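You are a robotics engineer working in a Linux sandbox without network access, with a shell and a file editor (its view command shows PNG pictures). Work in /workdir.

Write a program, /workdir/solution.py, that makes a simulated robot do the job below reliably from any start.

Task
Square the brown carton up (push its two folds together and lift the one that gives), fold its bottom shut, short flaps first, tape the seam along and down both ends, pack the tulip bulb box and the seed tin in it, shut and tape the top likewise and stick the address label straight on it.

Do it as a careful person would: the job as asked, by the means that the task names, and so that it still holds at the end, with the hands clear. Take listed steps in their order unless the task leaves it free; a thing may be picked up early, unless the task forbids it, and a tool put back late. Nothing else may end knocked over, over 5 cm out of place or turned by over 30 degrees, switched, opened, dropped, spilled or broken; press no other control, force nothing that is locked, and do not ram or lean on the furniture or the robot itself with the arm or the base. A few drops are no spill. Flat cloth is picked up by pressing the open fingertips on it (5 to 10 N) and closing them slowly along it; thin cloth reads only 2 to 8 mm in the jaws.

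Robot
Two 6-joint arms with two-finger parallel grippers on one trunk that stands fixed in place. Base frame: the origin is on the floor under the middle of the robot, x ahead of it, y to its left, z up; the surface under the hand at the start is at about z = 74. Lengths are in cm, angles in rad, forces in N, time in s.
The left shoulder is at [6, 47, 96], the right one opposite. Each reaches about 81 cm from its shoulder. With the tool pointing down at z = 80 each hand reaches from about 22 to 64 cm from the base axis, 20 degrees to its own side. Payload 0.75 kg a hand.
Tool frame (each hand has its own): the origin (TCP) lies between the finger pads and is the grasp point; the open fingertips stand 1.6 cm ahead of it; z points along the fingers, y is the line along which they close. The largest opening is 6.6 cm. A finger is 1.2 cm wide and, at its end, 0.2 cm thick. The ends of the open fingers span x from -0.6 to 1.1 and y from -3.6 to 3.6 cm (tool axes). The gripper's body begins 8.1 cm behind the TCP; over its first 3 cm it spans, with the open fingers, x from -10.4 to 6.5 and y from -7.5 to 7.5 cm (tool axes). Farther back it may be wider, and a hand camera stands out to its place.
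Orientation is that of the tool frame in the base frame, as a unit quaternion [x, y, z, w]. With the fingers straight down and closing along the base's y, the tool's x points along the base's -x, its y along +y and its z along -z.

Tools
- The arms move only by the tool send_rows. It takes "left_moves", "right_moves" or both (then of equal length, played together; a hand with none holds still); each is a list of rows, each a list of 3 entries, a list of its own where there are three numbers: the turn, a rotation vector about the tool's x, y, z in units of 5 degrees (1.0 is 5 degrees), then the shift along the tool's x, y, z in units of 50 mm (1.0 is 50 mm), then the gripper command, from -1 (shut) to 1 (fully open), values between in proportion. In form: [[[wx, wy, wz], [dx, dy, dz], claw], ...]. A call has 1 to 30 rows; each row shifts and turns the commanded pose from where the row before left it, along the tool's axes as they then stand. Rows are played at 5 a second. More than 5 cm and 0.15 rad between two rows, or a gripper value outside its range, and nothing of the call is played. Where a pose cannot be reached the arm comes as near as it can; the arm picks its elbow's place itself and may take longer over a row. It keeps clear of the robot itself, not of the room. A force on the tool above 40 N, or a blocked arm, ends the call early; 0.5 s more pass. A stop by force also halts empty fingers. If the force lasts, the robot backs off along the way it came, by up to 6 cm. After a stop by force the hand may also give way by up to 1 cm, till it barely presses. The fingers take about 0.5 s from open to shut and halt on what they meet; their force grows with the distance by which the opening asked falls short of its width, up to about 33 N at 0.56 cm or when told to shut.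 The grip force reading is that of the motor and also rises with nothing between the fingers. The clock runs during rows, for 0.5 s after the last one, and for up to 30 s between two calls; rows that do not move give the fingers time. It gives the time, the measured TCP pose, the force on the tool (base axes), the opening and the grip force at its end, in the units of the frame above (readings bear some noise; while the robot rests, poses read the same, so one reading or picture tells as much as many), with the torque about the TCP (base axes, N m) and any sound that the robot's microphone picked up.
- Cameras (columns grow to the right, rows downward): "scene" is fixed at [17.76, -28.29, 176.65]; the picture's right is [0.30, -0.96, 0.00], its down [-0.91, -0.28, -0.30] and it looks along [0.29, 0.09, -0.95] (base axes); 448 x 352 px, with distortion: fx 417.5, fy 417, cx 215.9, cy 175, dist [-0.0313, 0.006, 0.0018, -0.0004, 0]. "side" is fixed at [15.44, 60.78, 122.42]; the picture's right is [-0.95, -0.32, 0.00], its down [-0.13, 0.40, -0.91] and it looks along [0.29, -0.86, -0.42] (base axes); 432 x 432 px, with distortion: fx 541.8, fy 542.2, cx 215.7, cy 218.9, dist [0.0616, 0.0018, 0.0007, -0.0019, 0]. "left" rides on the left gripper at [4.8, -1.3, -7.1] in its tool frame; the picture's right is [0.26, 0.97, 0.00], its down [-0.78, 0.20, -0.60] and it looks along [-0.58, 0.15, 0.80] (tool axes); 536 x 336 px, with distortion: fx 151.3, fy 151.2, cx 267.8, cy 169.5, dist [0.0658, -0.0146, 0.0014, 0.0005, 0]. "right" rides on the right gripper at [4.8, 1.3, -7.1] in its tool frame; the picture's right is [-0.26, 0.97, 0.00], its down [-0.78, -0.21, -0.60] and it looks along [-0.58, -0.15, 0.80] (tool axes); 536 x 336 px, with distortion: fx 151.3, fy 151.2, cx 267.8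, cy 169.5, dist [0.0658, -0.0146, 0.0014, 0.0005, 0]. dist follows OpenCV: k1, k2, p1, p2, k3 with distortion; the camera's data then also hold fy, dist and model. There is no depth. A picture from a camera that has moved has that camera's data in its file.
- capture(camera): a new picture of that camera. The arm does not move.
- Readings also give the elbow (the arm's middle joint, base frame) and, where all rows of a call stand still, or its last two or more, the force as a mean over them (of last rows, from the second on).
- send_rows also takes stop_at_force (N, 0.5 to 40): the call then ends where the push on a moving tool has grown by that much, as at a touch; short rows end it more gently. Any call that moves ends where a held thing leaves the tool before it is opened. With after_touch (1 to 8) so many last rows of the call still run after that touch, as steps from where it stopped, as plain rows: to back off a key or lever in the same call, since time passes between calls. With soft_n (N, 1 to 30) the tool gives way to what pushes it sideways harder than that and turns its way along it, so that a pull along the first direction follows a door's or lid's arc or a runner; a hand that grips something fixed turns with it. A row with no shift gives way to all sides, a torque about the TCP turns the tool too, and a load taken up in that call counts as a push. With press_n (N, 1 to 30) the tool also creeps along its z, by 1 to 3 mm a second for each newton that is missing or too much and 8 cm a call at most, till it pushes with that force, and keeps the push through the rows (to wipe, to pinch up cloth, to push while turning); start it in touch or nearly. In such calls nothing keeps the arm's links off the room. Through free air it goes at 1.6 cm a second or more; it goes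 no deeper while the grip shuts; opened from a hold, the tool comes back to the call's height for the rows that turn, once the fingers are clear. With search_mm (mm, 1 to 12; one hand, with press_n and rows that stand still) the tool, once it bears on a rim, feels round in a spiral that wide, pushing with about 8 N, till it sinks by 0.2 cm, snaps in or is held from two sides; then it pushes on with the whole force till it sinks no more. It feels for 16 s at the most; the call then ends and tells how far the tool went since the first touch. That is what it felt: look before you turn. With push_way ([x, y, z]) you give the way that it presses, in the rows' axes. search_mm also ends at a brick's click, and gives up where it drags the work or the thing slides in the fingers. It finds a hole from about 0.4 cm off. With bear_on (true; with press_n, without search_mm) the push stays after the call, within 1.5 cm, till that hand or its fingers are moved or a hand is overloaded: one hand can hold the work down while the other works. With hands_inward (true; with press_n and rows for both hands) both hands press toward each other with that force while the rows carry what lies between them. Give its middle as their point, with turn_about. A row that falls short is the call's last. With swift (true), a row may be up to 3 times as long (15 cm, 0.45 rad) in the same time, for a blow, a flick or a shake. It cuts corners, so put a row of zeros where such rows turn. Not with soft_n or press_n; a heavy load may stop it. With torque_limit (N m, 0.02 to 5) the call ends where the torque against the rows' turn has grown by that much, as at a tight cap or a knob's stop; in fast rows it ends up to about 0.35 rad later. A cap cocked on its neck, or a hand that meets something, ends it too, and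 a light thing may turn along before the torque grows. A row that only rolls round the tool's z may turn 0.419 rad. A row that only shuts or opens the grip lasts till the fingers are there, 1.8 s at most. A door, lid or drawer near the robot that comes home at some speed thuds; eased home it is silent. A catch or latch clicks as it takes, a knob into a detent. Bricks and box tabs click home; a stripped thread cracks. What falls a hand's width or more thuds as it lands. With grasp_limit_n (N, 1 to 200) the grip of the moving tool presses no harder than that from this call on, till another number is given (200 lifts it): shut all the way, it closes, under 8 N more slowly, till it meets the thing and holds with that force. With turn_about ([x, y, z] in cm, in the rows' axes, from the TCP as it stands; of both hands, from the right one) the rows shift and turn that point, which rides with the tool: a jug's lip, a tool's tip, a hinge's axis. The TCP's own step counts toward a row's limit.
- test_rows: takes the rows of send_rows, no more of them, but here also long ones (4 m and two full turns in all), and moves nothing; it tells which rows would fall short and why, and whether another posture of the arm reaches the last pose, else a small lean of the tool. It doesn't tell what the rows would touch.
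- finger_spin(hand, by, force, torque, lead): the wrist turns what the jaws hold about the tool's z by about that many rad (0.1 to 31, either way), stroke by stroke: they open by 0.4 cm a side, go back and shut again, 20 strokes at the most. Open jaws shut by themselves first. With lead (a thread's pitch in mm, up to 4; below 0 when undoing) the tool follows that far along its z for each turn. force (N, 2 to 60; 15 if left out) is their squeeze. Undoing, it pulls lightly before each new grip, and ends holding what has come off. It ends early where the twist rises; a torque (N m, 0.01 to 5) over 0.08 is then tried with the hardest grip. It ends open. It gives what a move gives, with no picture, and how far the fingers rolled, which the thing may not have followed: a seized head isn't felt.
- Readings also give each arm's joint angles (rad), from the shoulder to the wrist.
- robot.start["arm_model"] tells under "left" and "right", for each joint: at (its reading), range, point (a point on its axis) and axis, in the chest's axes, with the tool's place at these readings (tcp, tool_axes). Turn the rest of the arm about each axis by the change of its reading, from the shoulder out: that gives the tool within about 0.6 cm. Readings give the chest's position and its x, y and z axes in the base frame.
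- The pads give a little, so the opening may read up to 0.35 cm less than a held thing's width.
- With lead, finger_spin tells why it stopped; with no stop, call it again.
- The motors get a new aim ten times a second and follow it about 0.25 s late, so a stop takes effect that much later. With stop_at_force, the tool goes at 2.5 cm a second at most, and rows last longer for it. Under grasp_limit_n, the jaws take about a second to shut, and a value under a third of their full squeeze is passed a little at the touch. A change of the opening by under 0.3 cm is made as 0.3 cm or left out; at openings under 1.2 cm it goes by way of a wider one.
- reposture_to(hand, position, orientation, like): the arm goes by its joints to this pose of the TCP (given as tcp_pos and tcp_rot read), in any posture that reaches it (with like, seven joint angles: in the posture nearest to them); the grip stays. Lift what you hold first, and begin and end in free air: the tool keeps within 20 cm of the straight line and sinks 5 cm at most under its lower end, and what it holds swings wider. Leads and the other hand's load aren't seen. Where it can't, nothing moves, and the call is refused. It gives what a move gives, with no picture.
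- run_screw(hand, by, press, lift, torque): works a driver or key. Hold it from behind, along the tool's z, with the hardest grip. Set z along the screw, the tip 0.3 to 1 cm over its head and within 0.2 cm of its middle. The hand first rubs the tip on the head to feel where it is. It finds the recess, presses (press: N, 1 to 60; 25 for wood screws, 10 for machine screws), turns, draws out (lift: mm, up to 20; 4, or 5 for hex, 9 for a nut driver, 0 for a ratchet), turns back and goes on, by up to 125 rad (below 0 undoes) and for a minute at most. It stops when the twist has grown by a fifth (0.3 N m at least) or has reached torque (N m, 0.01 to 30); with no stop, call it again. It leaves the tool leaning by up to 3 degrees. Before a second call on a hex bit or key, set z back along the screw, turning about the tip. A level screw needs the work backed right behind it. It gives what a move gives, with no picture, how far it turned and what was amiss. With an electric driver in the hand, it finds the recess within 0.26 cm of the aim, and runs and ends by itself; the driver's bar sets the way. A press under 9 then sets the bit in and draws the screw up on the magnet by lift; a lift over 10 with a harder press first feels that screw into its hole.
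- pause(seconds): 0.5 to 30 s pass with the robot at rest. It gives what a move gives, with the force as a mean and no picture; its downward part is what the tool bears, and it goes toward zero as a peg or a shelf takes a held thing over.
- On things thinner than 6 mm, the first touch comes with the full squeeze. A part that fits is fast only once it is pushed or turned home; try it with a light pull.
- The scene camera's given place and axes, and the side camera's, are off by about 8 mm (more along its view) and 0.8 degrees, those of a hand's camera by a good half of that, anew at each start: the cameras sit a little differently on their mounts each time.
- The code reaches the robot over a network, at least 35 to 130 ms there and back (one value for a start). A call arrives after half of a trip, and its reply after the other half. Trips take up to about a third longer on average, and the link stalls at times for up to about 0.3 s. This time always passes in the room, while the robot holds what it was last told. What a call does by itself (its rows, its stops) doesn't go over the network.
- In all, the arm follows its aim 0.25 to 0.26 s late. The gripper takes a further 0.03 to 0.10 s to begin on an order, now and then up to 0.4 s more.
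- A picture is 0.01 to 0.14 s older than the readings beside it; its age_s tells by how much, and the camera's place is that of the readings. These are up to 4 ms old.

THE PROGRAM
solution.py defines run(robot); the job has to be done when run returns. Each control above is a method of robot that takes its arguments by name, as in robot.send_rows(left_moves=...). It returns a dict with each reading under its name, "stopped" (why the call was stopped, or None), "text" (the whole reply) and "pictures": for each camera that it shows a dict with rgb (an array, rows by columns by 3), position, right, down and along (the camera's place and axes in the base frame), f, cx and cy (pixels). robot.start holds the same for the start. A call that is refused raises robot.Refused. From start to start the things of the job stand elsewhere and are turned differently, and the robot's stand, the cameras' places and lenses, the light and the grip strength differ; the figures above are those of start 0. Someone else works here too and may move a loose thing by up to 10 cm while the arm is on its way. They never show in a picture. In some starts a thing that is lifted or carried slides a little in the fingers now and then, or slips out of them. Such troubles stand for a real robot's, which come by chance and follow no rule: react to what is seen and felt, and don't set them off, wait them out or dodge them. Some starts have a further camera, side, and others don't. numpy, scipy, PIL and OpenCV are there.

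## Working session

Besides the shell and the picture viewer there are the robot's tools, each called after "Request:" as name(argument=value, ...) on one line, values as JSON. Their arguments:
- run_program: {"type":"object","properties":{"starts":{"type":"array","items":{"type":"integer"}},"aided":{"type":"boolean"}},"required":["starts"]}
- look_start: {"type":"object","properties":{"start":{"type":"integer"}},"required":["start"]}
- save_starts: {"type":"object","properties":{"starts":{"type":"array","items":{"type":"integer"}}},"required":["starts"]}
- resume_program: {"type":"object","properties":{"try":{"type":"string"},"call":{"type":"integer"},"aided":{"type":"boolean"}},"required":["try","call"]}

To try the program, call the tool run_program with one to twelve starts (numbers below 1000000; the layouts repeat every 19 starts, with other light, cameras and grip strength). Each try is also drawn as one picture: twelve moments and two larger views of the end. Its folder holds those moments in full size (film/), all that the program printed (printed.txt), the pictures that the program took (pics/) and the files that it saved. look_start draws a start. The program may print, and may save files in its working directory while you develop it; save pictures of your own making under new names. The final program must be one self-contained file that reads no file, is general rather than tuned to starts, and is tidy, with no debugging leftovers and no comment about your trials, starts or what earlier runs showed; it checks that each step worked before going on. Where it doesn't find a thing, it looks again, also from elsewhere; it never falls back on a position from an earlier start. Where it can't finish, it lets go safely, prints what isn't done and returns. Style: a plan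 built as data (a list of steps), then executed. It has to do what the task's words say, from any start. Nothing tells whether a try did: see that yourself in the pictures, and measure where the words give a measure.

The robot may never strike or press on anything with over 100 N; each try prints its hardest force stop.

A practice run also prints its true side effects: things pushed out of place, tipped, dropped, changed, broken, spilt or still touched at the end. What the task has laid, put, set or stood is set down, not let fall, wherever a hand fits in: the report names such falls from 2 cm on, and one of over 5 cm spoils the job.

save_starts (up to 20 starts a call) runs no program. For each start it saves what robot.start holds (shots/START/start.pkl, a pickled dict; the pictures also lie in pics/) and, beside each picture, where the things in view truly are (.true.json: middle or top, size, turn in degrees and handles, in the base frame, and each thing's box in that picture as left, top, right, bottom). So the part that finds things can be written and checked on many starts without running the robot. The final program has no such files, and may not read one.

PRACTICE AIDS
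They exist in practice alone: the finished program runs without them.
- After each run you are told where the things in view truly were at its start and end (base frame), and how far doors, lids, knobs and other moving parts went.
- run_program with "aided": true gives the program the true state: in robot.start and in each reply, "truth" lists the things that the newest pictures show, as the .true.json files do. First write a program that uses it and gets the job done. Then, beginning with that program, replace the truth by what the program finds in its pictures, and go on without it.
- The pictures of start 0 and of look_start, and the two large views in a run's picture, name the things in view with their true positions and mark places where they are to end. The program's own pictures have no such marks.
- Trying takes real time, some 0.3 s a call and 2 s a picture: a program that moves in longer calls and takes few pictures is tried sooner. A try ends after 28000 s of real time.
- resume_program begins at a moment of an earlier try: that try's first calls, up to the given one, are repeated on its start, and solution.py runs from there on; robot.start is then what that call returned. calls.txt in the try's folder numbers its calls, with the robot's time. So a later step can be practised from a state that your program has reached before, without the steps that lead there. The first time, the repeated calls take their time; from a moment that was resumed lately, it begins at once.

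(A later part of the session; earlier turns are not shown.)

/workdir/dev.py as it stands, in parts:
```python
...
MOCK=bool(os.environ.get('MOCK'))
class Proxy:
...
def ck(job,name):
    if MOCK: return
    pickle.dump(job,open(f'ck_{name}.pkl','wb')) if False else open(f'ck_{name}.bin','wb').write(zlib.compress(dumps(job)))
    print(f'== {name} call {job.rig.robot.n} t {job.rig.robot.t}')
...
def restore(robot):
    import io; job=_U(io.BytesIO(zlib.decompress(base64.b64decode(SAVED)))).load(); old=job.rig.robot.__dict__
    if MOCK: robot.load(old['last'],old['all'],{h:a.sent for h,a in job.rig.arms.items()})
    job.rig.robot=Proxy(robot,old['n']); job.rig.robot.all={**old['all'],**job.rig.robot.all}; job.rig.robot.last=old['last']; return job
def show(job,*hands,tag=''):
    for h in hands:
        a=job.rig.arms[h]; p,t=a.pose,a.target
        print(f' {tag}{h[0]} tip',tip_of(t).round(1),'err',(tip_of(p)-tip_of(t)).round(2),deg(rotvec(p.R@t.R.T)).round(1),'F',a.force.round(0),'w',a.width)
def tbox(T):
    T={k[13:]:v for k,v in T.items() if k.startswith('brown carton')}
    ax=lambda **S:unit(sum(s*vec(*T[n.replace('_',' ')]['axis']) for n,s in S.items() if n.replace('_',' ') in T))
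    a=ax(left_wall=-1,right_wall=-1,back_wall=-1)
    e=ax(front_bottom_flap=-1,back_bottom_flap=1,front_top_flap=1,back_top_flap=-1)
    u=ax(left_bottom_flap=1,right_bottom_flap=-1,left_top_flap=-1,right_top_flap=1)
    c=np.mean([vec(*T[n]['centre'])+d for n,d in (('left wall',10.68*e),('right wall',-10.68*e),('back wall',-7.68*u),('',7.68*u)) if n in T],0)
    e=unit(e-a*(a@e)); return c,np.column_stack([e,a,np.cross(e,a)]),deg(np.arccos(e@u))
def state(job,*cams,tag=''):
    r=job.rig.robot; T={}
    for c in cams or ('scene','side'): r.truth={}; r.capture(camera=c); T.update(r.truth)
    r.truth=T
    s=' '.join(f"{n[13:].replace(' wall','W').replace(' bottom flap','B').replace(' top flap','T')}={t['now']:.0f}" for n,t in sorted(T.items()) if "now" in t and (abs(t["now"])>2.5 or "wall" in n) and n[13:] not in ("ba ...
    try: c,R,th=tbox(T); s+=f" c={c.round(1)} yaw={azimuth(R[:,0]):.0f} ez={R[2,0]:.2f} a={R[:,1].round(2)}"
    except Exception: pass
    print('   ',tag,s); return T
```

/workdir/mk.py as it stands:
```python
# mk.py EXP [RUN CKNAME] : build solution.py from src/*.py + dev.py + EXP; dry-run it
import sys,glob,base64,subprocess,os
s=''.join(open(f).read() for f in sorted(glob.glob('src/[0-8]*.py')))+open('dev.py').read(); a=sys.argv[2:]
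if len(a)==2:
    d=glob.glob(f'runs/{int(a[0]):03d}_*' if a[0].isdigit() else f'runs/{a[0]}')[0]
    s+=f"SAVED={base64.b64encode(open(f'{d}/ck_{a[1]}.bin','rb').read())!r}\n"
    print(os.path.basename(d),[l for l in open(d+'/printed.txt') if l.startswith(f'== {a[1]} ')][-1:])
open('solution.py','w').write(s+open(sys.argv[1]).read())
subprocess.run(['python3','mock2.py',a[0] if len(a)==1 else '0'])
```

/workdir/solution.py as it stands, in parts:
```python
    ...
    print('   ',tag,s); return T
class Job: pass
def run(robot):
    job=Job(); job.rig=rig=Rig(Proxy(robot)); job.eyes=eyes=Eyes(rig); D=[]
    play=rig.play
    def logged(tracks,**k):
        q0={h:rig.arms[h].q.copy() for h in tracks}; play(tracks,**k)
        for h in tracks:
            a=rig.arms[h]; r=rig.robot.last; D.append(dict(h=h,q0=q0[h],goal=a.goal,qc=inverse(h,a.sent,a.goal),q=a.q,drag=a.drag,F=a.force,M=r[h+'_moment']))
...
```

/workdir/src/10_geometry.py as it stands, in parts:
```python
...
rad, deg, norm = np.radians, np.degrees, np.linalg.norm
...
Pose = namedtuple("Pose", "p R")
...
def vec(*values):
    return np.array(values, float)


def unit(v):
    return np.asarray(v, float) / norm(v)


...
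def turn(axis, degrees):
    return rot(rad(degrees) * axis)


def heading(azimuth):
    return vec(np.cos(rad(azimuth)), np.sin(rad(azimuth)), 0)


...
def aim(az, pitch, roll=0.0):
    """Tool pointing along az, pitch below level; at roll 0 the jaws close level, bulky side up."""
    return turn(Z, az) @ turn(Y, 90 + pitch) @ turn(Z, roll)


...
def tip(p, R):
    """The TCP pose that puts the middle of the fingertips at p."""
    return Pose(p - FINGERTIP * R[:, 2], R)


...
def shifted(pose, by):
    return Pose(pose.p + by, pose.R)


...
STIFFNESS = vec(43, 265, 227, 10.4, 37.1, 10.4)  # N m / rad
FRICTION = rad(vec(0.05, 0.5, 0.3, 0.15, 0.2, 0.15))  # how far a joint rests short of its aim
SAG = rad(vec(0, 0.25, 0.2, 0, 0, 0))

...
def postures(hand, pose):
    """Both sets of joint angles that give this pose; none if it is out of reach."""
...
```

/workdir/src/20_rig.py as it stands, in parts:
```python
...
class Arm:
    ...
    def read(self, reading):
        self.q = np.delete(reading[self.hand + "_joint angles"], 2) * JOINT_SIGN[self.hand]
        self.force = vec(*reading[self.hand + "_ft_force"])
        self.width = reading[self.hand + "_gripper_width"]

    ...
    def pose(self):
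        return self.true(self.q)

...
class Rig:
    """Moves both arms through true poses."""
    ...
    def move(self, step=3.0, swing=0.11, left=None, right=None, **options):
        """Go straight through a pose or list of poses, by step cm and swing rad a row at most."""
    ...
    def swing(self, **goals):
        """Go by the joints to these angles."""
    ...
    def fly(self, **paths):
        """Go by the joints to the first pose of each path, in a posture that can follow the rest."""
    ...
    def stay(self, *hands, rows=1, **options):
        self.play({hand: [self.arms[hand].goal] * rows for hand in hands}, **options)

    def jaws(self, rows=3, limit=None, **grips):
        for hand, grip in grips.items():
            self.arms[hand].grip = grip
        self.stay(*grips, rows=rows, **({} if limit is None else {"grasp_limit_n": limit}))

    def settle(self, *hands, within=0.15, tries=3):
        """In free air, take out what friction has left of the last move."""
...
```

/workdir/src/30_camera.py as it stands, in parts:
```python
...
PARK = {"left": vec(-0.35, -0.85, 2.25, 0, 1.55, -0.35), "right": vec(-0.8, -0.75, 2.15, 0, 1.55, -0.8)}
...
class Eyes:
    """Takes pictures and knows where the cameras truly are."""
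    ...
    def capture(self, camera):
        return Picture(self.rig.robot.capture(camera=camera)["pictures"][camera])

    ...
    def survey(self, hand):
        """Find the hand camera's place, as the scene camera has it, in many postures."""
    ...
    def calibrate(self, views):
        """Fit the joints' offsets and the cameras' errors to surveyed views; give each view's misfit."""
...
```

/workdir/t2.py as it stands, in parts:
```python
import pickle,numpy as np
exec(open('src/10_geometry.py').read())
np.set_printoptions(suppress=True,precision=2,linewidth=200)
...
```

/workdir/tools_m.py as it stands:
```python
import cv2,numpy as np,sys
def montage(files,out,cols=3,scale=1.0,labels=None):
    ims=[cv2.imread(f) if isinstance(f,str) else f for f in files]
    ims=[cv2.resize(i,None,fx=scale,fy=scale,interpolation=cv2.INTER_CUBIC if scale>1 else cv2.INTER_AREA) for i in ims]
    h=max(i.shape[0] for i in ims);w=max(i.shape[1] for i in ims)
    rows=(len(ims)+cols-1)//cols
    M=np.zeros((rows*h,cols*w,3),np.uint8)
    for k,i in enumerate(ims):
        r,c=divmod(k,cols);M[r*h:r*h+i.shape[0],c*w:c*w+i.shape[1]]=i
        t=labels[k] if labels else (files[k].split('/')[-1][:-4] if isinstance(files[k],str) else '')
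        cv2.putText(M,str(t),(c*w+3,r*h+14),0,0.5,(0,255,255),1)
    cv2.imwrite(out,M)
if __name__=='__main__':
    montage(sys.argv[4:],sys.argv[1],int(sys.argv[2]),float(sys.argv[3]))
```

View /workdir/runs/022_start4/pics/003_scene.png

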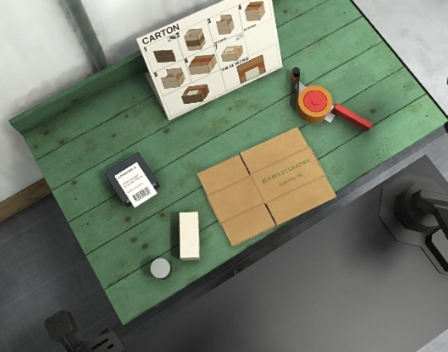

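```bash
cd /workdir && python3 - <<'E'
import re
s=open('src/10_geometry.py').read()
s=s.replace("vec(0.05, 0.5, 0.3, 0.15, 0.2, 0.15)","vec(0.1, 0.75, 0.55, 0.2, 0.25, 0.2)").replace("vec(0, 0.25, 0.2, 0, 0, 0)","vec(0, 0.9, 0.5, 0, 0, 0)")
open('src/10_geometry.py','w').write(s)
s=open('dev.py').read()
s=s.replace("    try: c,R,th=tbox(T);","    try: assert 'brown carton left top flap' in T or 'brown carton right top flap' in T; c,R,th=tbox(T);")
s+='''class Job: pass
def boot(robot):
    job=Job(); job.rig=rig=Rig(Proxy(robot)); job.eyes=eyes=Eyes(rig); rig.swing(**PARK); rig.robot.capture(camera='scene')
    V=eyes.survey('left')+eyes.survey('right')
    if not MOCK: eyes.calibrate(V)
    rig.robot.capture(camera='scene'); ck(job,'cal'); return job
'''
open('dev.py','w').write(s)
E
cat > e.py <<'E'
def gun_at(roller,t,phi):
    u=-np.cos(rad(phi))*Z+np.sin(rad(phi))*t; v=-np.sin(rad(phi))*Z-np.cos(rad(phi))*t
    return Pose(roller-23.45*u+3.27*v,np.column_stack([u,v,np.cross(u,v)]))
def hold(g,beta): return Pose(g.p,g.R@turn(Y,90+beta))
def run(robot):
    job=restore(robot); rig=job.rig; r=rig.robot; T=r.all
    g=T['red tape gun']; print(g); h=vec(*g['handles'][0]); G=turn(Z,g['yaw']); u,v,_=G.T
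    P=hold(Pose(h,G),90)
    rig.fly(right=shifted(P,9*Z)); rig.move(right=shifted(P,3*Z)); rig.settle('right'); rig.move(right=P,step=1.5); rig.jaws(right=-1,rows=5); show(job,'right')
    piv=h+24*u-2.8*Z; path=[]
    for th in range(10,91,10):
        Gt=turn(v,th)@G; path.append(hold(Pose(piv-12*u*min(1,th/50)+Gt@vec(-24,0,2.8)+0.5*Z*(th/90)**3,Gt),90-th*1.33))
    rig.right.push=2*Z; rig.move(right=path,step=2.5); rig.move(right=shifted(path[-1],5*Z),push={'right':4*Z}); rig.settle('right'); show(job,'right')
    def gs(*cams):
        for c in cams:
            r.truth={}; r.capture(camera=c)
        print({k:v for k,v in r.all['red tape gun'].items() if k in('centre','yaw','tilt','handles')},rig.right.pose.p,[k for k in r.all if 'tape' in k])
    gs('scene')
    t=heading(-96); c=vec(35,-17,74.9+1.25)
    H=lambda d,z,phi:hold(gun_at(c+d*t+z*Z,t,phi),-30)
    rig.fly(left=tip(vec(30,-6,84),aim(-50,50,180-20)))
    rig.move(right=H(0,5,-10),step=2.5); rig.settle('right'); gs('left','scene'); ck(job,'above')
    rig.move(right=H(0,0,-10),step=1); rig.stay('right',rows=3,push={'right':-4*Z}); show(job,'right'); gs('left')
    for d in (5,10,15):
        rig.move(right=H(d,0,-10),step=1); show(job,'right'); gs('left','scene')
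    ck(job,'laid')
E
python3 mk.py e.py 22 cal
```

```text
mock ok, calls 19 rows 115 min room 0.676
022_start4 ['== cal call 55 t 81.0\n']
```

Request:
resume_program(try="022_start4", call=55, aided=true)

```text
start 4: the program ran to its end; ended at 114 s after 27 calls; force stops 0; side effects: order gun is still touched; picture: runs/023_start4/film.png
truly, at the start (base frame, cm): brown carton middle [36.9, -9.4, 74.2], turned -96.0 degrees; tulip bulb box middle [34.3, 11.4, 77.5], turned -30.0 degrees; brown carton inside top [32.4, -8.9, 81.8], turned -96.0 degrees; seed tin middle [30.4, 23.0, 77.7], turned 141.0 degrees; address label middle [55.1, 17.2, 81.5], turned -88.0 degrees; brown carton left wall middle [37.2, -6.4, 74.8], turned to 2.0 degrees (shut 90.0, open 0.0); brown carton left bottom flap middle [28.8, -5.5, 74.8], turned to 0.0 degrees (shut 90.0, open 0.0); brown carton front bottom flap middle [28.0, -8.4, 74.2], turned to 0.0 degrees (shut 90.0, open 0.0); brown carton back wall middle [35.3, -24.3, 75.1], turned to 178.0 degrees (shut 90.0, open 0.0); brown carton left top flap middle [45.6, -7.3, 74.8], turned to 0.0 degrees (shut 90.0, open 0.0); brown carton back bottom flap middle [26.4, -23.3, 75.1], turned to 0.0 degrees (shut 90.0, open 0.0); brown carton front top flap middle [45.7, -10.3, 74.2], turned to 0.0 degrees (shut 90.0, open 0.0); brown carton right wall middle [35.0, -27.3, 74.4], turned to 2.0 degrees (shut 90.0, open 0.0); brown carton back top flap middle [44.1, -25.2, 75.1], turned to 0.0 degrees (shut 90.0, open 0.0); brown carton right bottom flap middle [26.5, -26.4, 74.4], turned to -0.0 degrees (shut 90.0, open 0.0); label feeder middle [57.7, 17.3, 77.7], turned -88.0 degrees
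truly, at the end (base frame, cm): tulip bulb box middle [34.3, 11.4, 77.5], turned -30.0 degrees; brown carton inside top [32.4, -8.9, 81.9], turned -96.0 degrees; seed tin middle [30.4, 23.0, 77.7], turned 141.0 degrees; address label middle [55.1, 17.2, 81.5], turned -88.0 degrees; brown carton left bottom flap middle [28.8, -5.5, 74.8], turned to 0.0 degrees (shut 90.0, open 0.0); brown carton front bottom flap middle [28.0, -8.4, 74.2], turned to 0.0 degrees (shut 90.0, open 0.0); red tape gun middle [38.5, -30.2, 90.8], turned 10.0 degrees; brown carton left wall middle [37.2, -6.4, 74.8], turned to 2.0 degrees (shut 90.0, open 0.0); brown carton left top flap middle [45.6, -7.3, 74.8], turned to 0.0 degrees (shut 90.0, open 0.0); brown carton front top flap middle [45.7, -10.3, 74.2], turned to 0.0 degrees (shut 90.0, open 0.0); brown carton back bottom flap middle [26.4, -23.3, 75.1], turned to 0.0 degrees (shut 90.0, open 0.0); brown carton back wall middle [35.3, -24.3, 75.1], turned to 178.0 degrees (shut 90.0, open 0.0); brown carton right bottom flap middle [26.5, -26.4, 74.4], turned to -0.0 degrees (shut 90.0, open 0.0); brown carton right wall middle [35.0, -27.3, 74.4], turned to 2.0 degrees (shut 90.0, open 0.0); brown carton back top flap middle [44.1, -25.2, 75.1], turned to 0.5 degrees (shut 90.0, open 0.0); brown carton right top flap middle [43.4, -28.2, 74.4], turned to -0.1 degrees (shut 90.0, open 0.0)
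truly, parts that move: brown carton left wall turns from 90 (shut) to 0 (open) degrees: 2 at the start, 2 to 2 on the way, 2 at the end; brown carton left bottom flap turns from 90 (shut) to 0 (open) degrees: 0 at the start, 0 to 0 on the way, 0 at the end; brown carton front bottom flap turns from 90 (shut) to 0 (open) degrees: 0 at the start, 0 to 0 on the way, 0 at the end; brown carton back wall turns from 90 (shut) to 0 (open) degrees: 178 at the start, 178 to 178 on the way, 178 at the end; brown carton left top flap turns from 90 (shut) to 0 (open) degrees: 0 at the start, 0 to 0 on the way, 0 at the end; brown carton back bottom flap turns from 90 (shut) to 0 (open) degrees: 0 at the start, 0 to 0 on the way, 0 at the end; brown carton front top flap turns from 90 (shut) to 0 (open) degrees: 0 at the start, 0 to 0 on the way, 0 at the end; brown carton right wall turns from 90 (shut) to 0 (open) degrees: 2 at the start, 2 to 2 on the way, 2 at the end
{'name': 'red tape gun', 'centre': [47.1, -46.5, 76.9], 'size': [30.7, 12.5, 5.8], 'yaw': 25.0, 'tilt': 0, 'foot_top_z': [74.0, 79.8], 'handles': [[39.4, -52.1, 76.9]]}
 r tip [ 39.4 -52.1  75.3] err [ 0.01  0.07 -0.15] [-0.1 -0.1 -0.3] F [2. 0. 3.] w 2.16
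 r tip [ 53.5 -45.5 102.2] err [ 0.14 -0.06  0.31] [-0.3 -0.9  0.1] F [-4. -0. -5.] w 2.16
{'centre': [58.1, -41.2, 95.6], 'yaw': 24.0, 'tilt': 58, 'handles': [[54.3, -44.8, 103.6]]} [ 52.93 -45.9  103.9 ] ['red tape gun']
{'centre': [41.3, -15.1, 97.0], 'yaw': 9.0, 'tilt': 59, 'handles': [[36.1, -17.6, 104.7]]} [ 34.99 -17.82 104.93] ['red tape gun']
== above call 70 t 106.0
 r tip [ 35.7 -17.7  98.4] err [-0.64 -0.28 -1.41] [-0.2  2.6 -1. ] F [-1.  0. -2.] w 2.16
{'centre': [40.3, -15.4, 90.3], 'yaw': 9.0, 'tilt': 62, 'handles': [[35.5, -17.9, 98.2]]} [ 34.33 -18.11  98.44] ['red tape gun']
 r tip [ 35.2 -22.7  98.4] err [-0.9  -0.22 -1.2 ] [ 0.2  3.  -1.2] F [ 3.  4. -3.] w 2.16
{'centre': [39.4, -20.3, 90.4], 'yaw': 10.0, 'tilt': 62, 'handles': [[34.7, -22.8, 98.3]]} [ 33.56 -23.03  98.66] ['red tape gun']
 r tip [ 34.7 -27.6  98.4] err [-0.84 -0.34 -1.07] [ 0.2  2.8 -0.9] F [ 3.  4. -4.] w 2.16
{'centre': [39.1, -25.3, 90.6], 'yaw': 10.0, 'tilt': 62, 'handles': [[34.3, -27.9, 98.5]]} [ 33.09 -28.13  98.78] ['red tape gun']
 r tip [ 34.2 -32.6  98.4] err [-0.91 -0.19 -0.89] [ 0.3  2.4 -0.8] F [ 3.  3. -3.] w 2.16
{'centre': [38.5, -30.2, 90.8], 'yaw': 10.0, 'tilt': 62, 'handles': [[33.8, -32.7, 98.6]]} [ 32.48 -32.95  98.95] ['red tape gun']
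== laid call 82 t 114.1
```

```bash
cd /workdir && cat sv.py; ls runs/023_start4/pics/*.png runs/023_start4/film | head -40; python3 sv.py 23 2 1 'left|scene' 1:5
```

```text
# sv.py RUN cols scale [filter regex] [first:last] -> v/a.png
import sys,glob,re
from tools_m import *
r=glob.glob(f'runs/{int(sys.argv[1]):03d}_*')[0]
F=[f for f in sorted(glob.glob(r+'/pics/*.png')) if '/000_' not in f and re.search(sys.argv[4] if len(sys.argv)>4 else '',f.split('/')[-1])]
if len(sys.argv)>5: F=eval('F['+sys.argv[5]+']')
print(len(F)); montage(F,'v/a.png',int(sys.argv[2]),float(sys.argv[3]))
runs/023_start4/pics/080_scene.png
runs/023_start4/pics/085_left.png
runs/023_start4/pics/086_scene.png
runs/023_start4/pics/089_left.png
runs/023_start4/pics/091_left.png
runs/023_start4/pics/092_scene.png
runs/023_start4/pics/094_left.png
runs/023_start4/pics/095_scene.png
runs/023_start4/pics/097_left.png
runs/023_start4/pics/098_scene.png

runs/023_start4/film:
00_0s.png
01_15s.png
02_26s.png
03_38s.png
04_52s.png
05_65s.png
06_73s.png
07_87s.png
08_95s.png
09_106s.png
10_112s.png
11_114s.png
4
```

View /workdir/v/a.png

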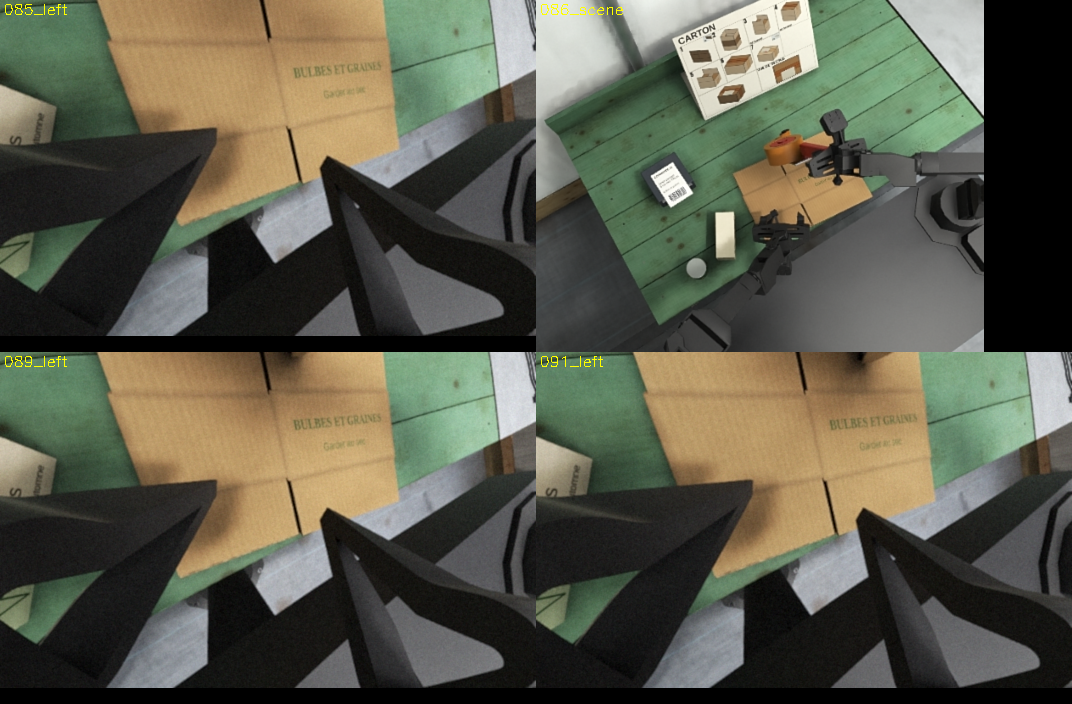

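```bash
cd /workdir && python3 - <<'E'
from PIL import Image
im=Image.open('runs/023_start4/film.png'); print(im.size)
w,h=im.size
im.crop((0,int(h*0.55),w,h)).resize((1200,int(1200*0.45*h/w))).save('v/a.png')
E
```

```text
(1280, 1000)
```

View /workdir/v/a.png

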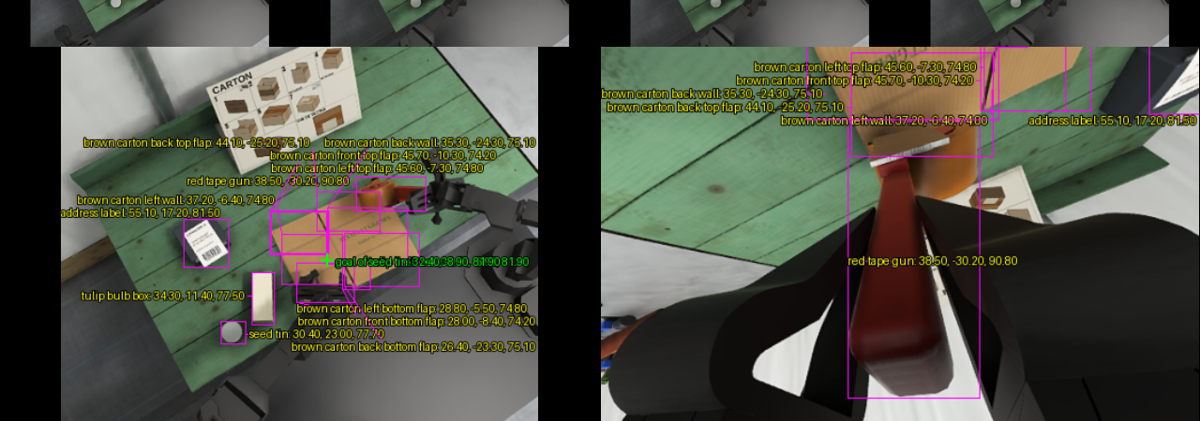

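```bash
cd /workdir && cat >> dev.py <<'E'
def gun_true(job,cam='right'):
    r=job.rig.robot; r.capture(camera=cam); g=r.all['red tape gun']; P=job.rig.right.pose; v=P.R[:,1]; h=vec(*g['handles'][0])
    if MOCK: return Pose(vec(0,0,1.3),turn(Y,-90+20))
    d=vec(*g['centre'])-h; u=unit(d-v*(v@d)); G=np.column_stack([u,v,np.cross(u,v)]); rel=Pose(P.R.T@(h-P.p),P.R.T@G)
    print('  gun in hand',rel.p.round(2),'beta',deg(np.arctan2(-rel.R[2,2],rel.R[2,0])).round(1),'dv',(v@d).round(2),'tilt',g['tilt']); return rel
def gun_at(roller,t,phi):
    u=-np.cos(rad(phi))*Z+np.sin(rad(phi))*t; v=-np.sin(rad(phi))*Z-np.cos(rad(phi))*t
    return Pose(roller-23.45*u+3.27*v,np.column_stack([u,v,np.cross(u,v)]))
def holding(g,rel): R=g.R@rel.R.T; return Pose(g.p-R@rel.p,R)
E
cat > e.py <<'E'
def run(robot):
    job=restore(robot); rig=job.rig; r=rig.robot; T=r.all
    g=T['red tape gun']; h=vec(*g['handles'][0]); G=turn(Z,g['yaw']); u,v,_=G.T
    P=Pose(h+1.0*Z+1.0*u,aim(g['yaw'],90))
    rig.fly(right=shifted(P,9*Z)); rig.move(right=shifted(P,3*Z)); rig.settle('right'); rig.move(right=P,step=1.5); rig.jaws(right=-1,rows=5); show(job,'right'); gun_true(job)
    rig.right.push=2*Z
    rig.move(right=[Pose(P.p+14*Z+2*u,aim(g['yaw'],70)),Pose(P.p+27*Z+10*u,aim(g['yaw'],35))],step=2.5,push={'right':4*Z}); rel=gun_true(job)
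    t=heading(-96); c=vec(35,-17,74.9+1.25)
    H=lambda d,z,phi:holding(gun_at(c+d*t+z*Z,t,phi),rel)
    rig.fly(left=tip(vec(29,-3,79),aim(-50,65,0)))
    rig.move(right=H(0,5,-10),step=2.5); rel=gun_true(job); rig.move(right=H(0,5,-10),step=2.5); rig.settle('right'); r.capture(camera='left'); ck(job,'above')
    rig.move(right=H(0,0,-10),step=1); rig.stay('right',rows=3,push={'right':-4*Z}); show(job,'right'); r.capture(camera='left')
    for d in (5,12):
        rig.move(right=H(d,0,-10),step=1); show(job,'right'); r.capture(camera='left'); gun_true(job)
    rig.move(right=H(14,5,-10),step=1,push={'right':4*Z}); show(job,'right'); r.capture(camera='left'); gun_true(job,'scene'); print(list(r.all))
    ck(job,'laid')
E
python3 mk.py e.py 22 cal
```

```text
mock ok, calls 16 rows 94 min room 0.602
022_start4 ['== cal call 55 t 81.0\n']
```

Request:
resume_program(try="022_start4", call=55, aided=true)

```text
start 4: the program ran to its end; ended at 110 s after 27 calls; force stops 0; side effects: order gun is still touched; picture: runs/024_start4/film.png
truly, at the start (base frame, cm): brown carton middle [36.9, -9.4, 74.2], turned -96.0 degrees; tulip bulb box middle [34.3, 11.4, 77.5], turned -30.0 degrees; brown carton inside top [32.4, -8.9, 81.8], turned -96.0 degrees; seed tin middle [30.4, 23.0, 77.7], turned 141.0 degrees; address label middle [55.1, 17.2, 81.5], turned -88.0 degrees; brown carton left wall middle [37.2, -6.4, 74.8], turned to 2.0 degrees (shut 90.0, open 0.0); brown carton left bottom flap middle [28.8, -5.5, 74.8], turned to 0.0 degrees (shut 90.0, open 0.0); brown carton front bottom flap middle [28.0, -8.4, 74.2], turned to 0.0 degrees (shut 90.0, open 0.0); brown carton back wall middle [35.3, -24.3, 75.1], turned to 178.0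 degrees (shut 90.0, open 0.0); brown carton left top flap middle [45.6, -7.3, 74.8], turned to 0.0 degrees (shut 90.0, open 0.0); brown carton back bottom flap middle [26.4, -23.3, 75.1], turned to 0.0 degrees (shut 90.0, open 0.0); brown carton front top flap middle [45.7, -10.3, 74.2], turned to 0.0 degrees (shut 90.0, open 0.0); brown carton right wall middle [35.0, -27.3, 74.4], turned to 2.0 degrees (shut 90.0, open 0.0); brown carton back top flap middle [44.1, -25.2, 75.1], turned to 0.0 degrees (shut 90.0, open 0.0); brown carton right bottom flap middle [26.5, -26.4, 74.4], turned to -0.0 degrees (shut 90.0, open 0.0); label feeder middle [57.7, 17.3, 77.7], turned -88.0 degrees
truly, at the end (base frame, cm): brown carton middle [36.9, -9.4, 74.2], turned -96.0 degrees; tulip bulb box middle [34.3, 11.4, 77.5], turned -30.0 degrees; brown carton inside top [32.4, -8.9, 81.8], turned -96.0 degrees; seed tin middle [30.4, 23.0, 77.7], turned 141.0 degrees; address label middle [55.1, 17.2, 81.5], turned -88.0 degrees; brown carton left bottom flap middle [28.8, -5.5, 74.8], turned to 0.0 degrees (shut 90.0, open 0.0); brown carton front bottom flap middle [28.0, -8.4, 74.2], turned to 0.0 degrees (shut 90.0, open 0.0); brown carton left wall middle [37.2, -6.4, 74.8], turned to 2.0 degrees (shut 90.0, open 0.0); red tape gun middle [33.7, -28.6, 96.0], turned 86.0 degrees; brown carton left top flap middle [45.6, -7.3, 74.8], turned to 0.0 degrees (shut 90.0, open 0.0); brown carton front top flap middle [45.7, -10.3, 74.2], turned to 0.0 degrees (shut 90.0, open 0.0); brown carton back bottom flap middle [26.4, -23.3, 75.1], turned to 0.0 degrees (shut 90.0, open 0.0); brown carton back wall middle [35.3, -24.3, 75.1], turned to 178.0 degrees (shut 90.0, open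 0.0); brown carton right bottom flap middle [26.5, -26.4, 74.4], turned to 0.0 degrees (shut 90.0, open 0.0); brown carton right wall middle [35.0, -27.3, 74.4], turned to 2.0 degrees (shut 90.0, open 0.0); brown carton back top flap middle [44.1, -25.2, 75.1], turned to 0.0 degrees (shut 90.0, open 0.0)
truly, parts that move: brown carton left wall turns from 90 (shut) to 0 (open) degrees: 2 at the start, 2 to 2 on the way, 2 at the end; brown carton left bottom flap turns from 90 (shut) to 0 (open) degrees: 0 at the start, 0 to 0 on the way, 0 at the end; brown carton front bottom flap turns from 90 (shut) to 0 (open) degrees: 0 at the start, 0 to 0 on the way, 0 at the end; brown carton back wall turns from 90 (shut) to 0 (open) degrees: 178 at the start, 178 to 178 on the way, 178 at the end; brown carton left top flap turns from 90 (shut) to 0 (open) degrees: 0 at the start, 0 to 0 on the way, 0 at the end; brown carton back bottom flap turns from 90 (shut) to 0 (open) degrees: 0 at the start, 0 to 0 on the way, 0 at the end; brown carton front top flap turns from 90 (shut) to 0 (open) degrees: 0 at the start, 0 to 0 on the way, 0 at the end; brown carton right wall turns from 90 (shut) to 0 (open) degrees: 2 at the start, 2 to 2 on the way, 2 at the end
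 r tip [ 40.3 -51.7  76.3] err [ 0.01  0.04 -0.15] [-0.2 -0.  -0.3] F [0. 1. 3.] w 2.16
  gun in hand [1.03 0.18 0.86] beta 90.1 dv 1.74 tilt 0
  gun in hand [-0.54  0.39  0.39] beta -13.0 dv 1.75 tilt 47
  gun in hand [-0.08  0.4  -0.29] beta -13.5 dv 1.64 tilt 90
== above call 70 t 101.7
 r tip [ 35.3 -18.   97.9] err [0.3  0.05 0.41] [ 0.5 -0.3 -0.5] F [ 3.  3. 17.] w 2.16
 r tip [ 34.7 -22.9  97.9] err [-0.24  0.1   0.38] [ 0.7  0.3 -0.2] F [2. 3. 7.] w 2.16
  gun in hand [-0.11  0.33 -0.2 ] beta -13.5 dv 1.61 tilt 90
 r tip [ 34.  -29.9  97.9] err [-0.29  0.02  0.08] [ 0.2  0.5 -0.2] F [3. 3. 4.] w 2.16
  gun in hand [-0.2   0.38 -0.27] beta -13.9 dv 1.66 tilt 90
 r tip [ 33.8 -31.9 102.9] err [-0.18 -0.07  0.17] [0.2 0.2 0.1] F [ 1.  1. -7.] w 2.16
  gun in hand [-0.3   0.36 -0.17] beta -14.2 dv 1.69 tilt 90
['brown carton', 'tulip bulb box', 'brown carton inside', 'seed tin', 'address label', 'brown carton left wall', 'brown carton left bottom flap', 'brown carton front bottom flap', 'brown carton back wall', 'brown carton left top flap', 'brown carton back bottom flap', 'brown carton front top flap', 'brown carton right wall', 'brown carton back top flap', 'brown carton right bottom flap', 'label feeder', 'brown carton right top flap', 'red tape gun', 'leaflet']
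== laid call 82 t 110.2
```

```bash
cd /workdir && python3 sv.py 24 2 1 'left|scene' 
```

```text
6
```

View /workdir/v/a.png

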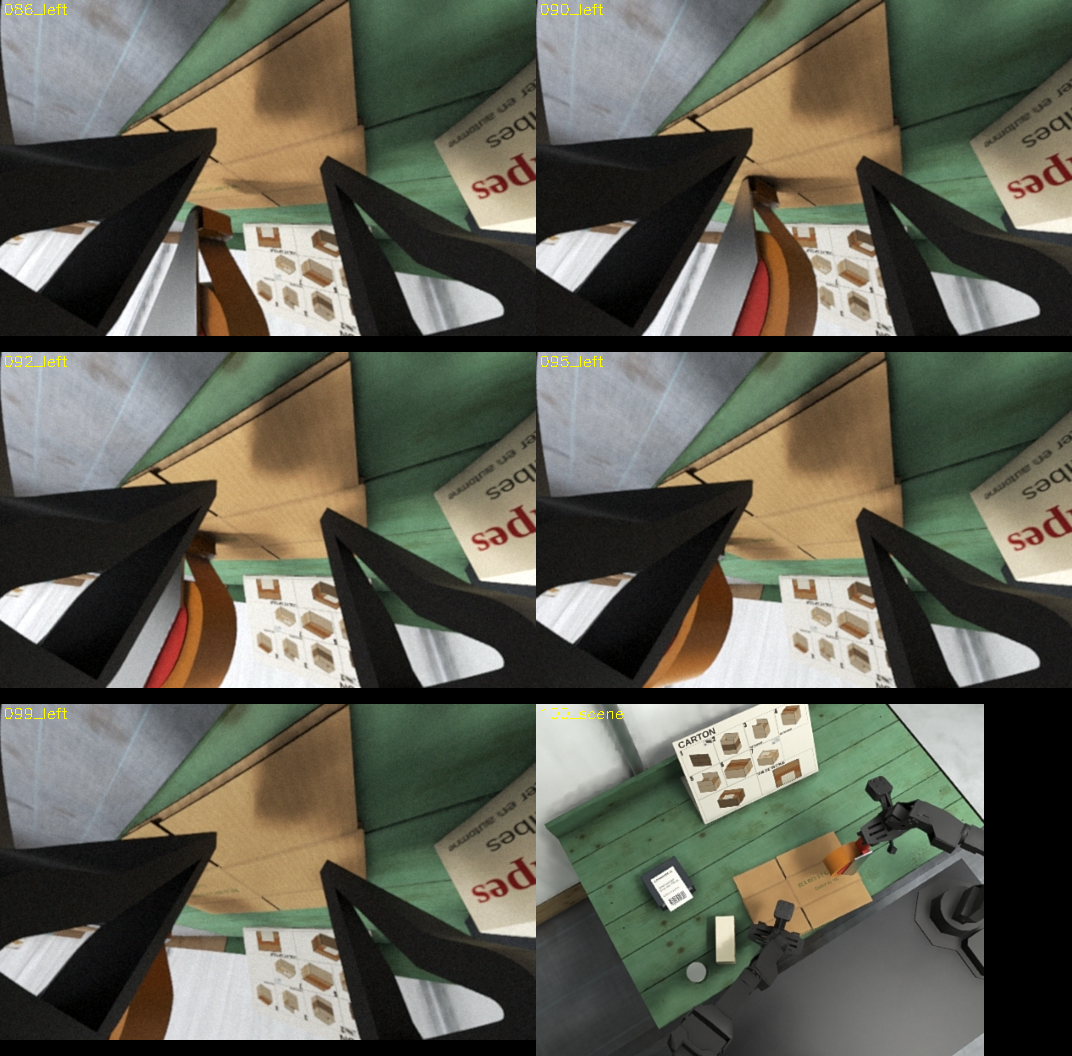

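```bash
cd /workdir && python3 - <<'E'
from PIL import Image
import numpy as np
o=Image.new('RGB',(1200,560))
for i,(f,b) in enumerate((('086_left',(170,180,270,320)),('090_left',(185,150,285,290)),('092_left',(165,150,265,290)))):
    im=Image.open(f'runs/024_start4/pics/{f}.png').crop(b).rotate(180); a=(np.array(im)/255.)**0.6*255
    o.paste(Image.fromarray(a.astype('uint8')).resize((400,560),Image.BICUBIC),(400*i,0))
o.save('v/a.png')
E
ls v; grep -l "tape" runs/0*/printed.txt | head
```

```text
a.png
b.png
c.png
runs/003_start0/printed.txt
runs/004_start8/printed.txt
runs/023_start4/printed.txt
runs/024_start4/printed.txt
```

View /workdir/v/a.png

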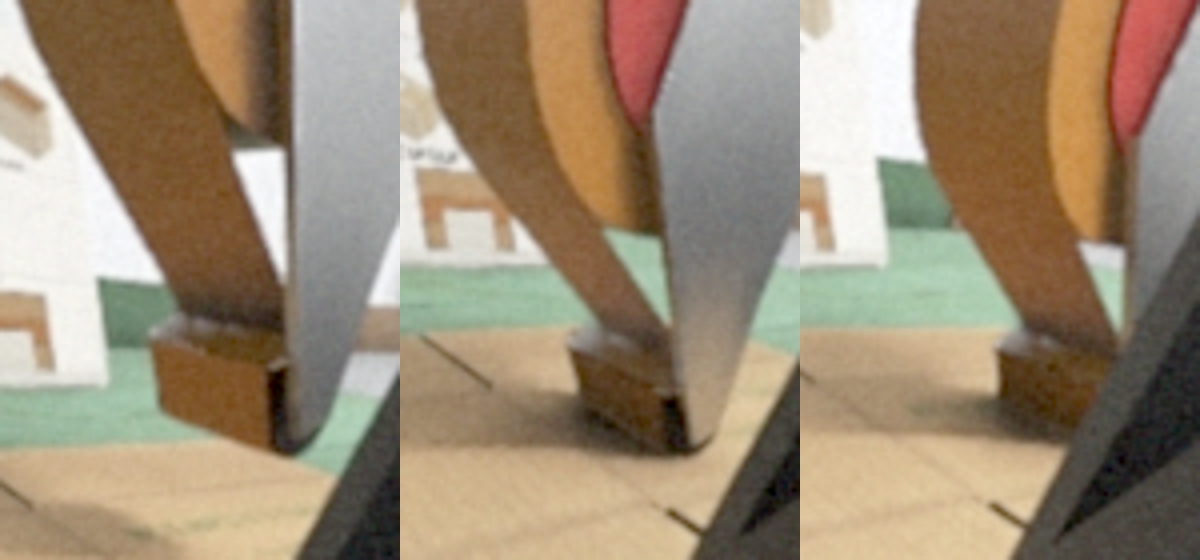

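```bash
cd /workdir && cat > e.py <<'E'
def run(robot):
    job=restore(robot); rig=job.rig; r=rig.robot; rel=gun_true(job)
    rig.move(left=shifted(rig.left.target,12*Z+6*Y),right=shifted(rig.right.target,3*Z-10*Y))
    P=rig.right.target
    rig.move(right=[Pose(P.p,turn(Z,a)@P.R) for a in (55,110,160)])
    t=heading(84+0); c=vec(35,-30,74.9+1.25)
    H=lambda d,z,phi:holding(gun_at(c+d*t+z*Z,t,phi),rel)
    for d,phi in ((0,25),(8,44),(16,54)):
        rig.move(right=H(d,4,phi),step=2.5); rel=gun_true(job); rig.move(right=H(d,3,phi)); rig.settle('right')
        rig.move(right=H(d,0,phi),step=1); rig.stay('right',rows=3,push={'right':-2*Z}); show(job,'right')
        rig.move(right=H(d+7,0,phi),step=1); show(job,'right'); r.capture(camera='left')
        rig.move(right=H(d+8,4,phi),step=1,push={'right':4*Z}); show(job,'right'); r.capture(camera='scene')
E
python3 mk.py e.py 24 above
```

```text
  File "solution.py", line 641, in run
    rig.move(right=H(d,4,phi),step=2.5); rel=gun_true(job); rig.move(right=H(d,3,phi)); rig.settle('right')
    ~~~~~~~~^^^^^^^^^^^^^^^^^^^^^^^^^^^
  File "solution.py", line 276, in move
    raise Trouble(f"the {hand} hand cannot reach {path[i + 1].p.round()}")
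<run_path>.Trouble: the right hand cannot reach [ 34. -43. 101.]

024_start4 ['== above call 70 t 101.7\n']
```

```bash
cd /workdir && cat > core.py <<'E'
import glob as _g
exec(''.join(open(f).read() for f in sorted(_g.glob('/workdir/src/[0-8]*.py')))+open('/workdir/dev.py').read())
E
cat > t2.py <<'E'
from core import *
for beta in (-13,15):
  rel=Pose(vec(0,0.3,0),turn(Y,-90-beta))
  for phi in (0,25,44):
    for y in (-28,-14):
        P=holding(gun_at(vec(35,y,76),heading(84),phi),rel); print(beta,phi,y,[deg(q).round() for q in postures('right',P)])
E
python3 t2.py
```

```text
-13 0 -28 [array([  25.,    3.,  100.,    7.,   88., -150.]), array([  25.,    3.,  100., -173.,  -88.,   30.])]
-13 0 -14 [array([  42.,   17.,   80.,   10.,   91., -133.]), array([  42.,   17.,   80., -170.,  -91.,   47.])]
-13 25 -28 [array([ -4.,  -3., 118.,  25.,  80., 171.]), array([  -4.,   -3.,  118., -155.,  -80.,   -9.])]
-13 25 -14 [array([  21.,    0.,  114.,   30.,   70., -168.]), array([  21.,    0.,  114., -150.,  -70.,   12.])]
-13 44 -28 [array([-24.,   9., 123.,  36.,  81., 141.]), array([ -24.,    9.,  123., -144.,  -81.,  -39.])]
-13 44 -14 [array([  1.,   5., 129.,  49.,  68., 154.]), array([   1.,    5.,  129., -131.,  -68.,  -26.])]
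15 0 -28 [array([  35.,  -12.,  117.,  -11.,   64., -135.]), array([ 35., -12., 117., 169., -64.,  45.])]
15 0 -14 [array([  52.,    6.,   96.,  -14.,   70., -118.]), array([ 52.,   6.,  96., 166., -70.,  62.])]
15 25 -28 [array([ -3., -22., 136.,  30.,  52., 170.]), array([  -3.,  -22.,  136., -150.,  -52.,  -10.])]
15 25 -14 [array([  31.,  -15.,  130.,   16.,   38., -150.]), array([  31.,  -15.,  130., -164.,  -38.,   30.])]
15 44 -28 [array([-31.,  -5., 142.,  55.,  62., 126.]), array([ -31.,   -5.,  142., -125.,  -62.,  -54.])]
15 44 -14 [array([  5., -11., 148.,  72.,  40., 140.]), array([   5.,  -11.,  148., -108.,  -40.,  -40.])]
```

```bash
cd /workdir && cat > e.py <<'E'
def run(robot):
    job=restore(robot); rig=job.rig; r=rig.robot; rel=gun_true(job)
    rig.move(left=shifted(rig.left.target,6*Z+8*Y+10*X),right=shifted(rig.right.target,3*Z-5*Y+3*X))
    P=rig.right.target
    rig.move(right=[Pose(P.p,turn(Z,a)@P.R) for a in (60,120)])
    t=heading(30); c=vec(36,-22,74.9+1.25)
    H=lambda d,z,phi:holding(gun_at(c+d*t+z*Z,t,phi),rel)
    for y,phi in ((-22,25),(-16,44),(-10,56)):
        c[1]=y
        rig.move(right=H(0,4,phi),step=2.5); rel=gun_true(job); rig.move(right=H(0,3,phi)); rig.settle('right')
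        rig.move(right=H(0,0,phi),step=1); rig.stay('right',rows=3,push={'right':-2*Z}); show(job,'right')
        rig.move(right=H(8,0,phi),step=1); show(job,'right'); r.capture(camera='left')
        rig.move(right=H(9,4,phi),step=1,push={'right':4*Z}); show(job,'right'); r.capture(camera='scene')
E
python3 mk.py e.py 24 above
```

```text
 1.5  1. ] F [-4. -4. -6.] w 0.0
 r tip [ 31.8 -24.3  95.8] err [ 0.11 -0.22 -0.79] [-2.   0.5  1.1] F [-4. -4. -6.] w 0.0
 r tip [ 32.7 -23.8  99.8] err [0.25 0.29 0.57] [ 0.3 -0.3  0. ] F [-4. -4. -6.] w 0.0
 r tip [ 20.  -25.1  90.5] err [-0.35 -0.64 -0.99] [-2.2  1.1  0.1] F [-4. -4. -6.] w 0.0

  File "solution.py", line 644, in run
    rig.move(right=H(8,0,phi),step=1); show(job,'right'); r.capture(camera='left')
    ~~~~~~~~^^^^^^^^^^^^^^^^^^^^^^^^^
  File "solution.py", line 276, in move
    raise Trouble(f"the {hand} hand cannot reach {path[i + 1].p.round()}")
<run_path>.Trouble: the right hand cannot reach [ 26. -22.  92.]

024_start4 ['== above call 70 t 101.7\n']
```

```bash
cd /workdir && sed -i 's/t=heading(30)/t=heading(50)/; s/for a in (60,120)/for a in (70,140)/; s/c=vec(36,-22/c=vec(39,-22/' e.py && python3 mk.py e.py 24 above
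```

```text
 r tip [ 30.7 -31.7  95.8] err [-0.37 -0.65 -1.27] [-2.4  1.5  1.2] F [-4. -4. -6.] w 0.0
 r tip [ 35.9 -25.6  95.8] err [ 0.29 -0.49 -0.95] [-2.4  0.3  0.9] F [-4. -4. -6.] w 0.0
 r tip [ 36.5 -24.8  99.8] err [0.27 0.35 0.73] [ 0.7 -0.4 -0. ] F [-4. -4. -6.] w 0.0

  File "solution.py", line 642, in run
    rig.move(right=H(0,4,phi),step=2.5); rel=gun_true(job); rig.move(right=H(0,3,phi)); rig.settle('right')
    ~~~~~~~~^^^^^^^^^^^^^^^^^^^^^^^^^^^
  File "solution.py", line 276, in move
    raise Trouble(f"the {hand} hand cannot reach {path[i + 1].p.round()}")
<run_path>.Trouble: the right hand cannot reach [ 27. -31.  96.]

024_start4 ['== above call 70 t 101.7\n']
```

```bash
cd /workdir && cat > t2.py <<'E'
from core import *
rel=Pose(vec(0,0.3,0),turn(Y,-90+14))
for az in (0,30,50):
  for y,phi in ((-22,25),(-16,44),(-10,56)):
    print(az,phi,[deg(postures('right',holding(gun_at(vec(38,y,76)+d*heading(az),heading(az),phi),rel))[0]).round() for d in (0,8)])
E
python3 t2.py
```

```text
0 25 [array([ 61., -19., 134., -21.,  42., -19.]), array([ 46., -10., 125., -12.,  37., -39.])]
0 44 [array([ 90.,  -2., 137., -65.,  48.,  42.]), array([ 73.,   0., 135., -72.,  37.,  34.])]
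0 56 [array([ 99.,  20., 126., -76.,  59.,  59.]), array([ 85.,  19., 127., -87.,  51.,  58.])]
30 25 [array([  32.,  -27.,  140.,   19.,   43., -102.]), array([  32.,  -11.,  126.,   21.,   41., -104.])]
30 44 [array([ 58., -29., 162., -74.,   6.,   4.]), array([ 47., -12., 149., 143.,   3., 139.])]
30 56 [array([  81.,   -1.,  164., -136.,   43.,   85.]), array([  63.,    6.,  152., -156.,   36.,   89.])]
50 25 [array([  15.,  -19.,  134.,   31.,   57., -144.]), array([  24.,   -6.,  121.,   30.,   52., -136.])]
50 44 [array([ 13., -22., 157.,  70.,  40., 172.]), array([ 25.,  -8., 144.,  78.,  31., 174.])]
50 56 [array([ 25.,  -3., 166., 128.,  46., 115.]), array([ 34.,   6., 152., 135.,  39., 118.])]
```

```bash
cd /workdir && sed -i 's/t=heading(50)/t=heading(0)/; s/for a in (70,140)/for a in (45,90)/; s/c=vec(39,-22/c=vec(37,-22/; s/((-22,25),(-16,44),(-10,56))/((-28,25),(-21,44),(-14,54))/' e.py && python3 mk.py e.py 24 above
```

```text
mock ok, calls 29 rows 125 min room 0.453
024_start4 ['== above call 70 t 101.7\n']
```

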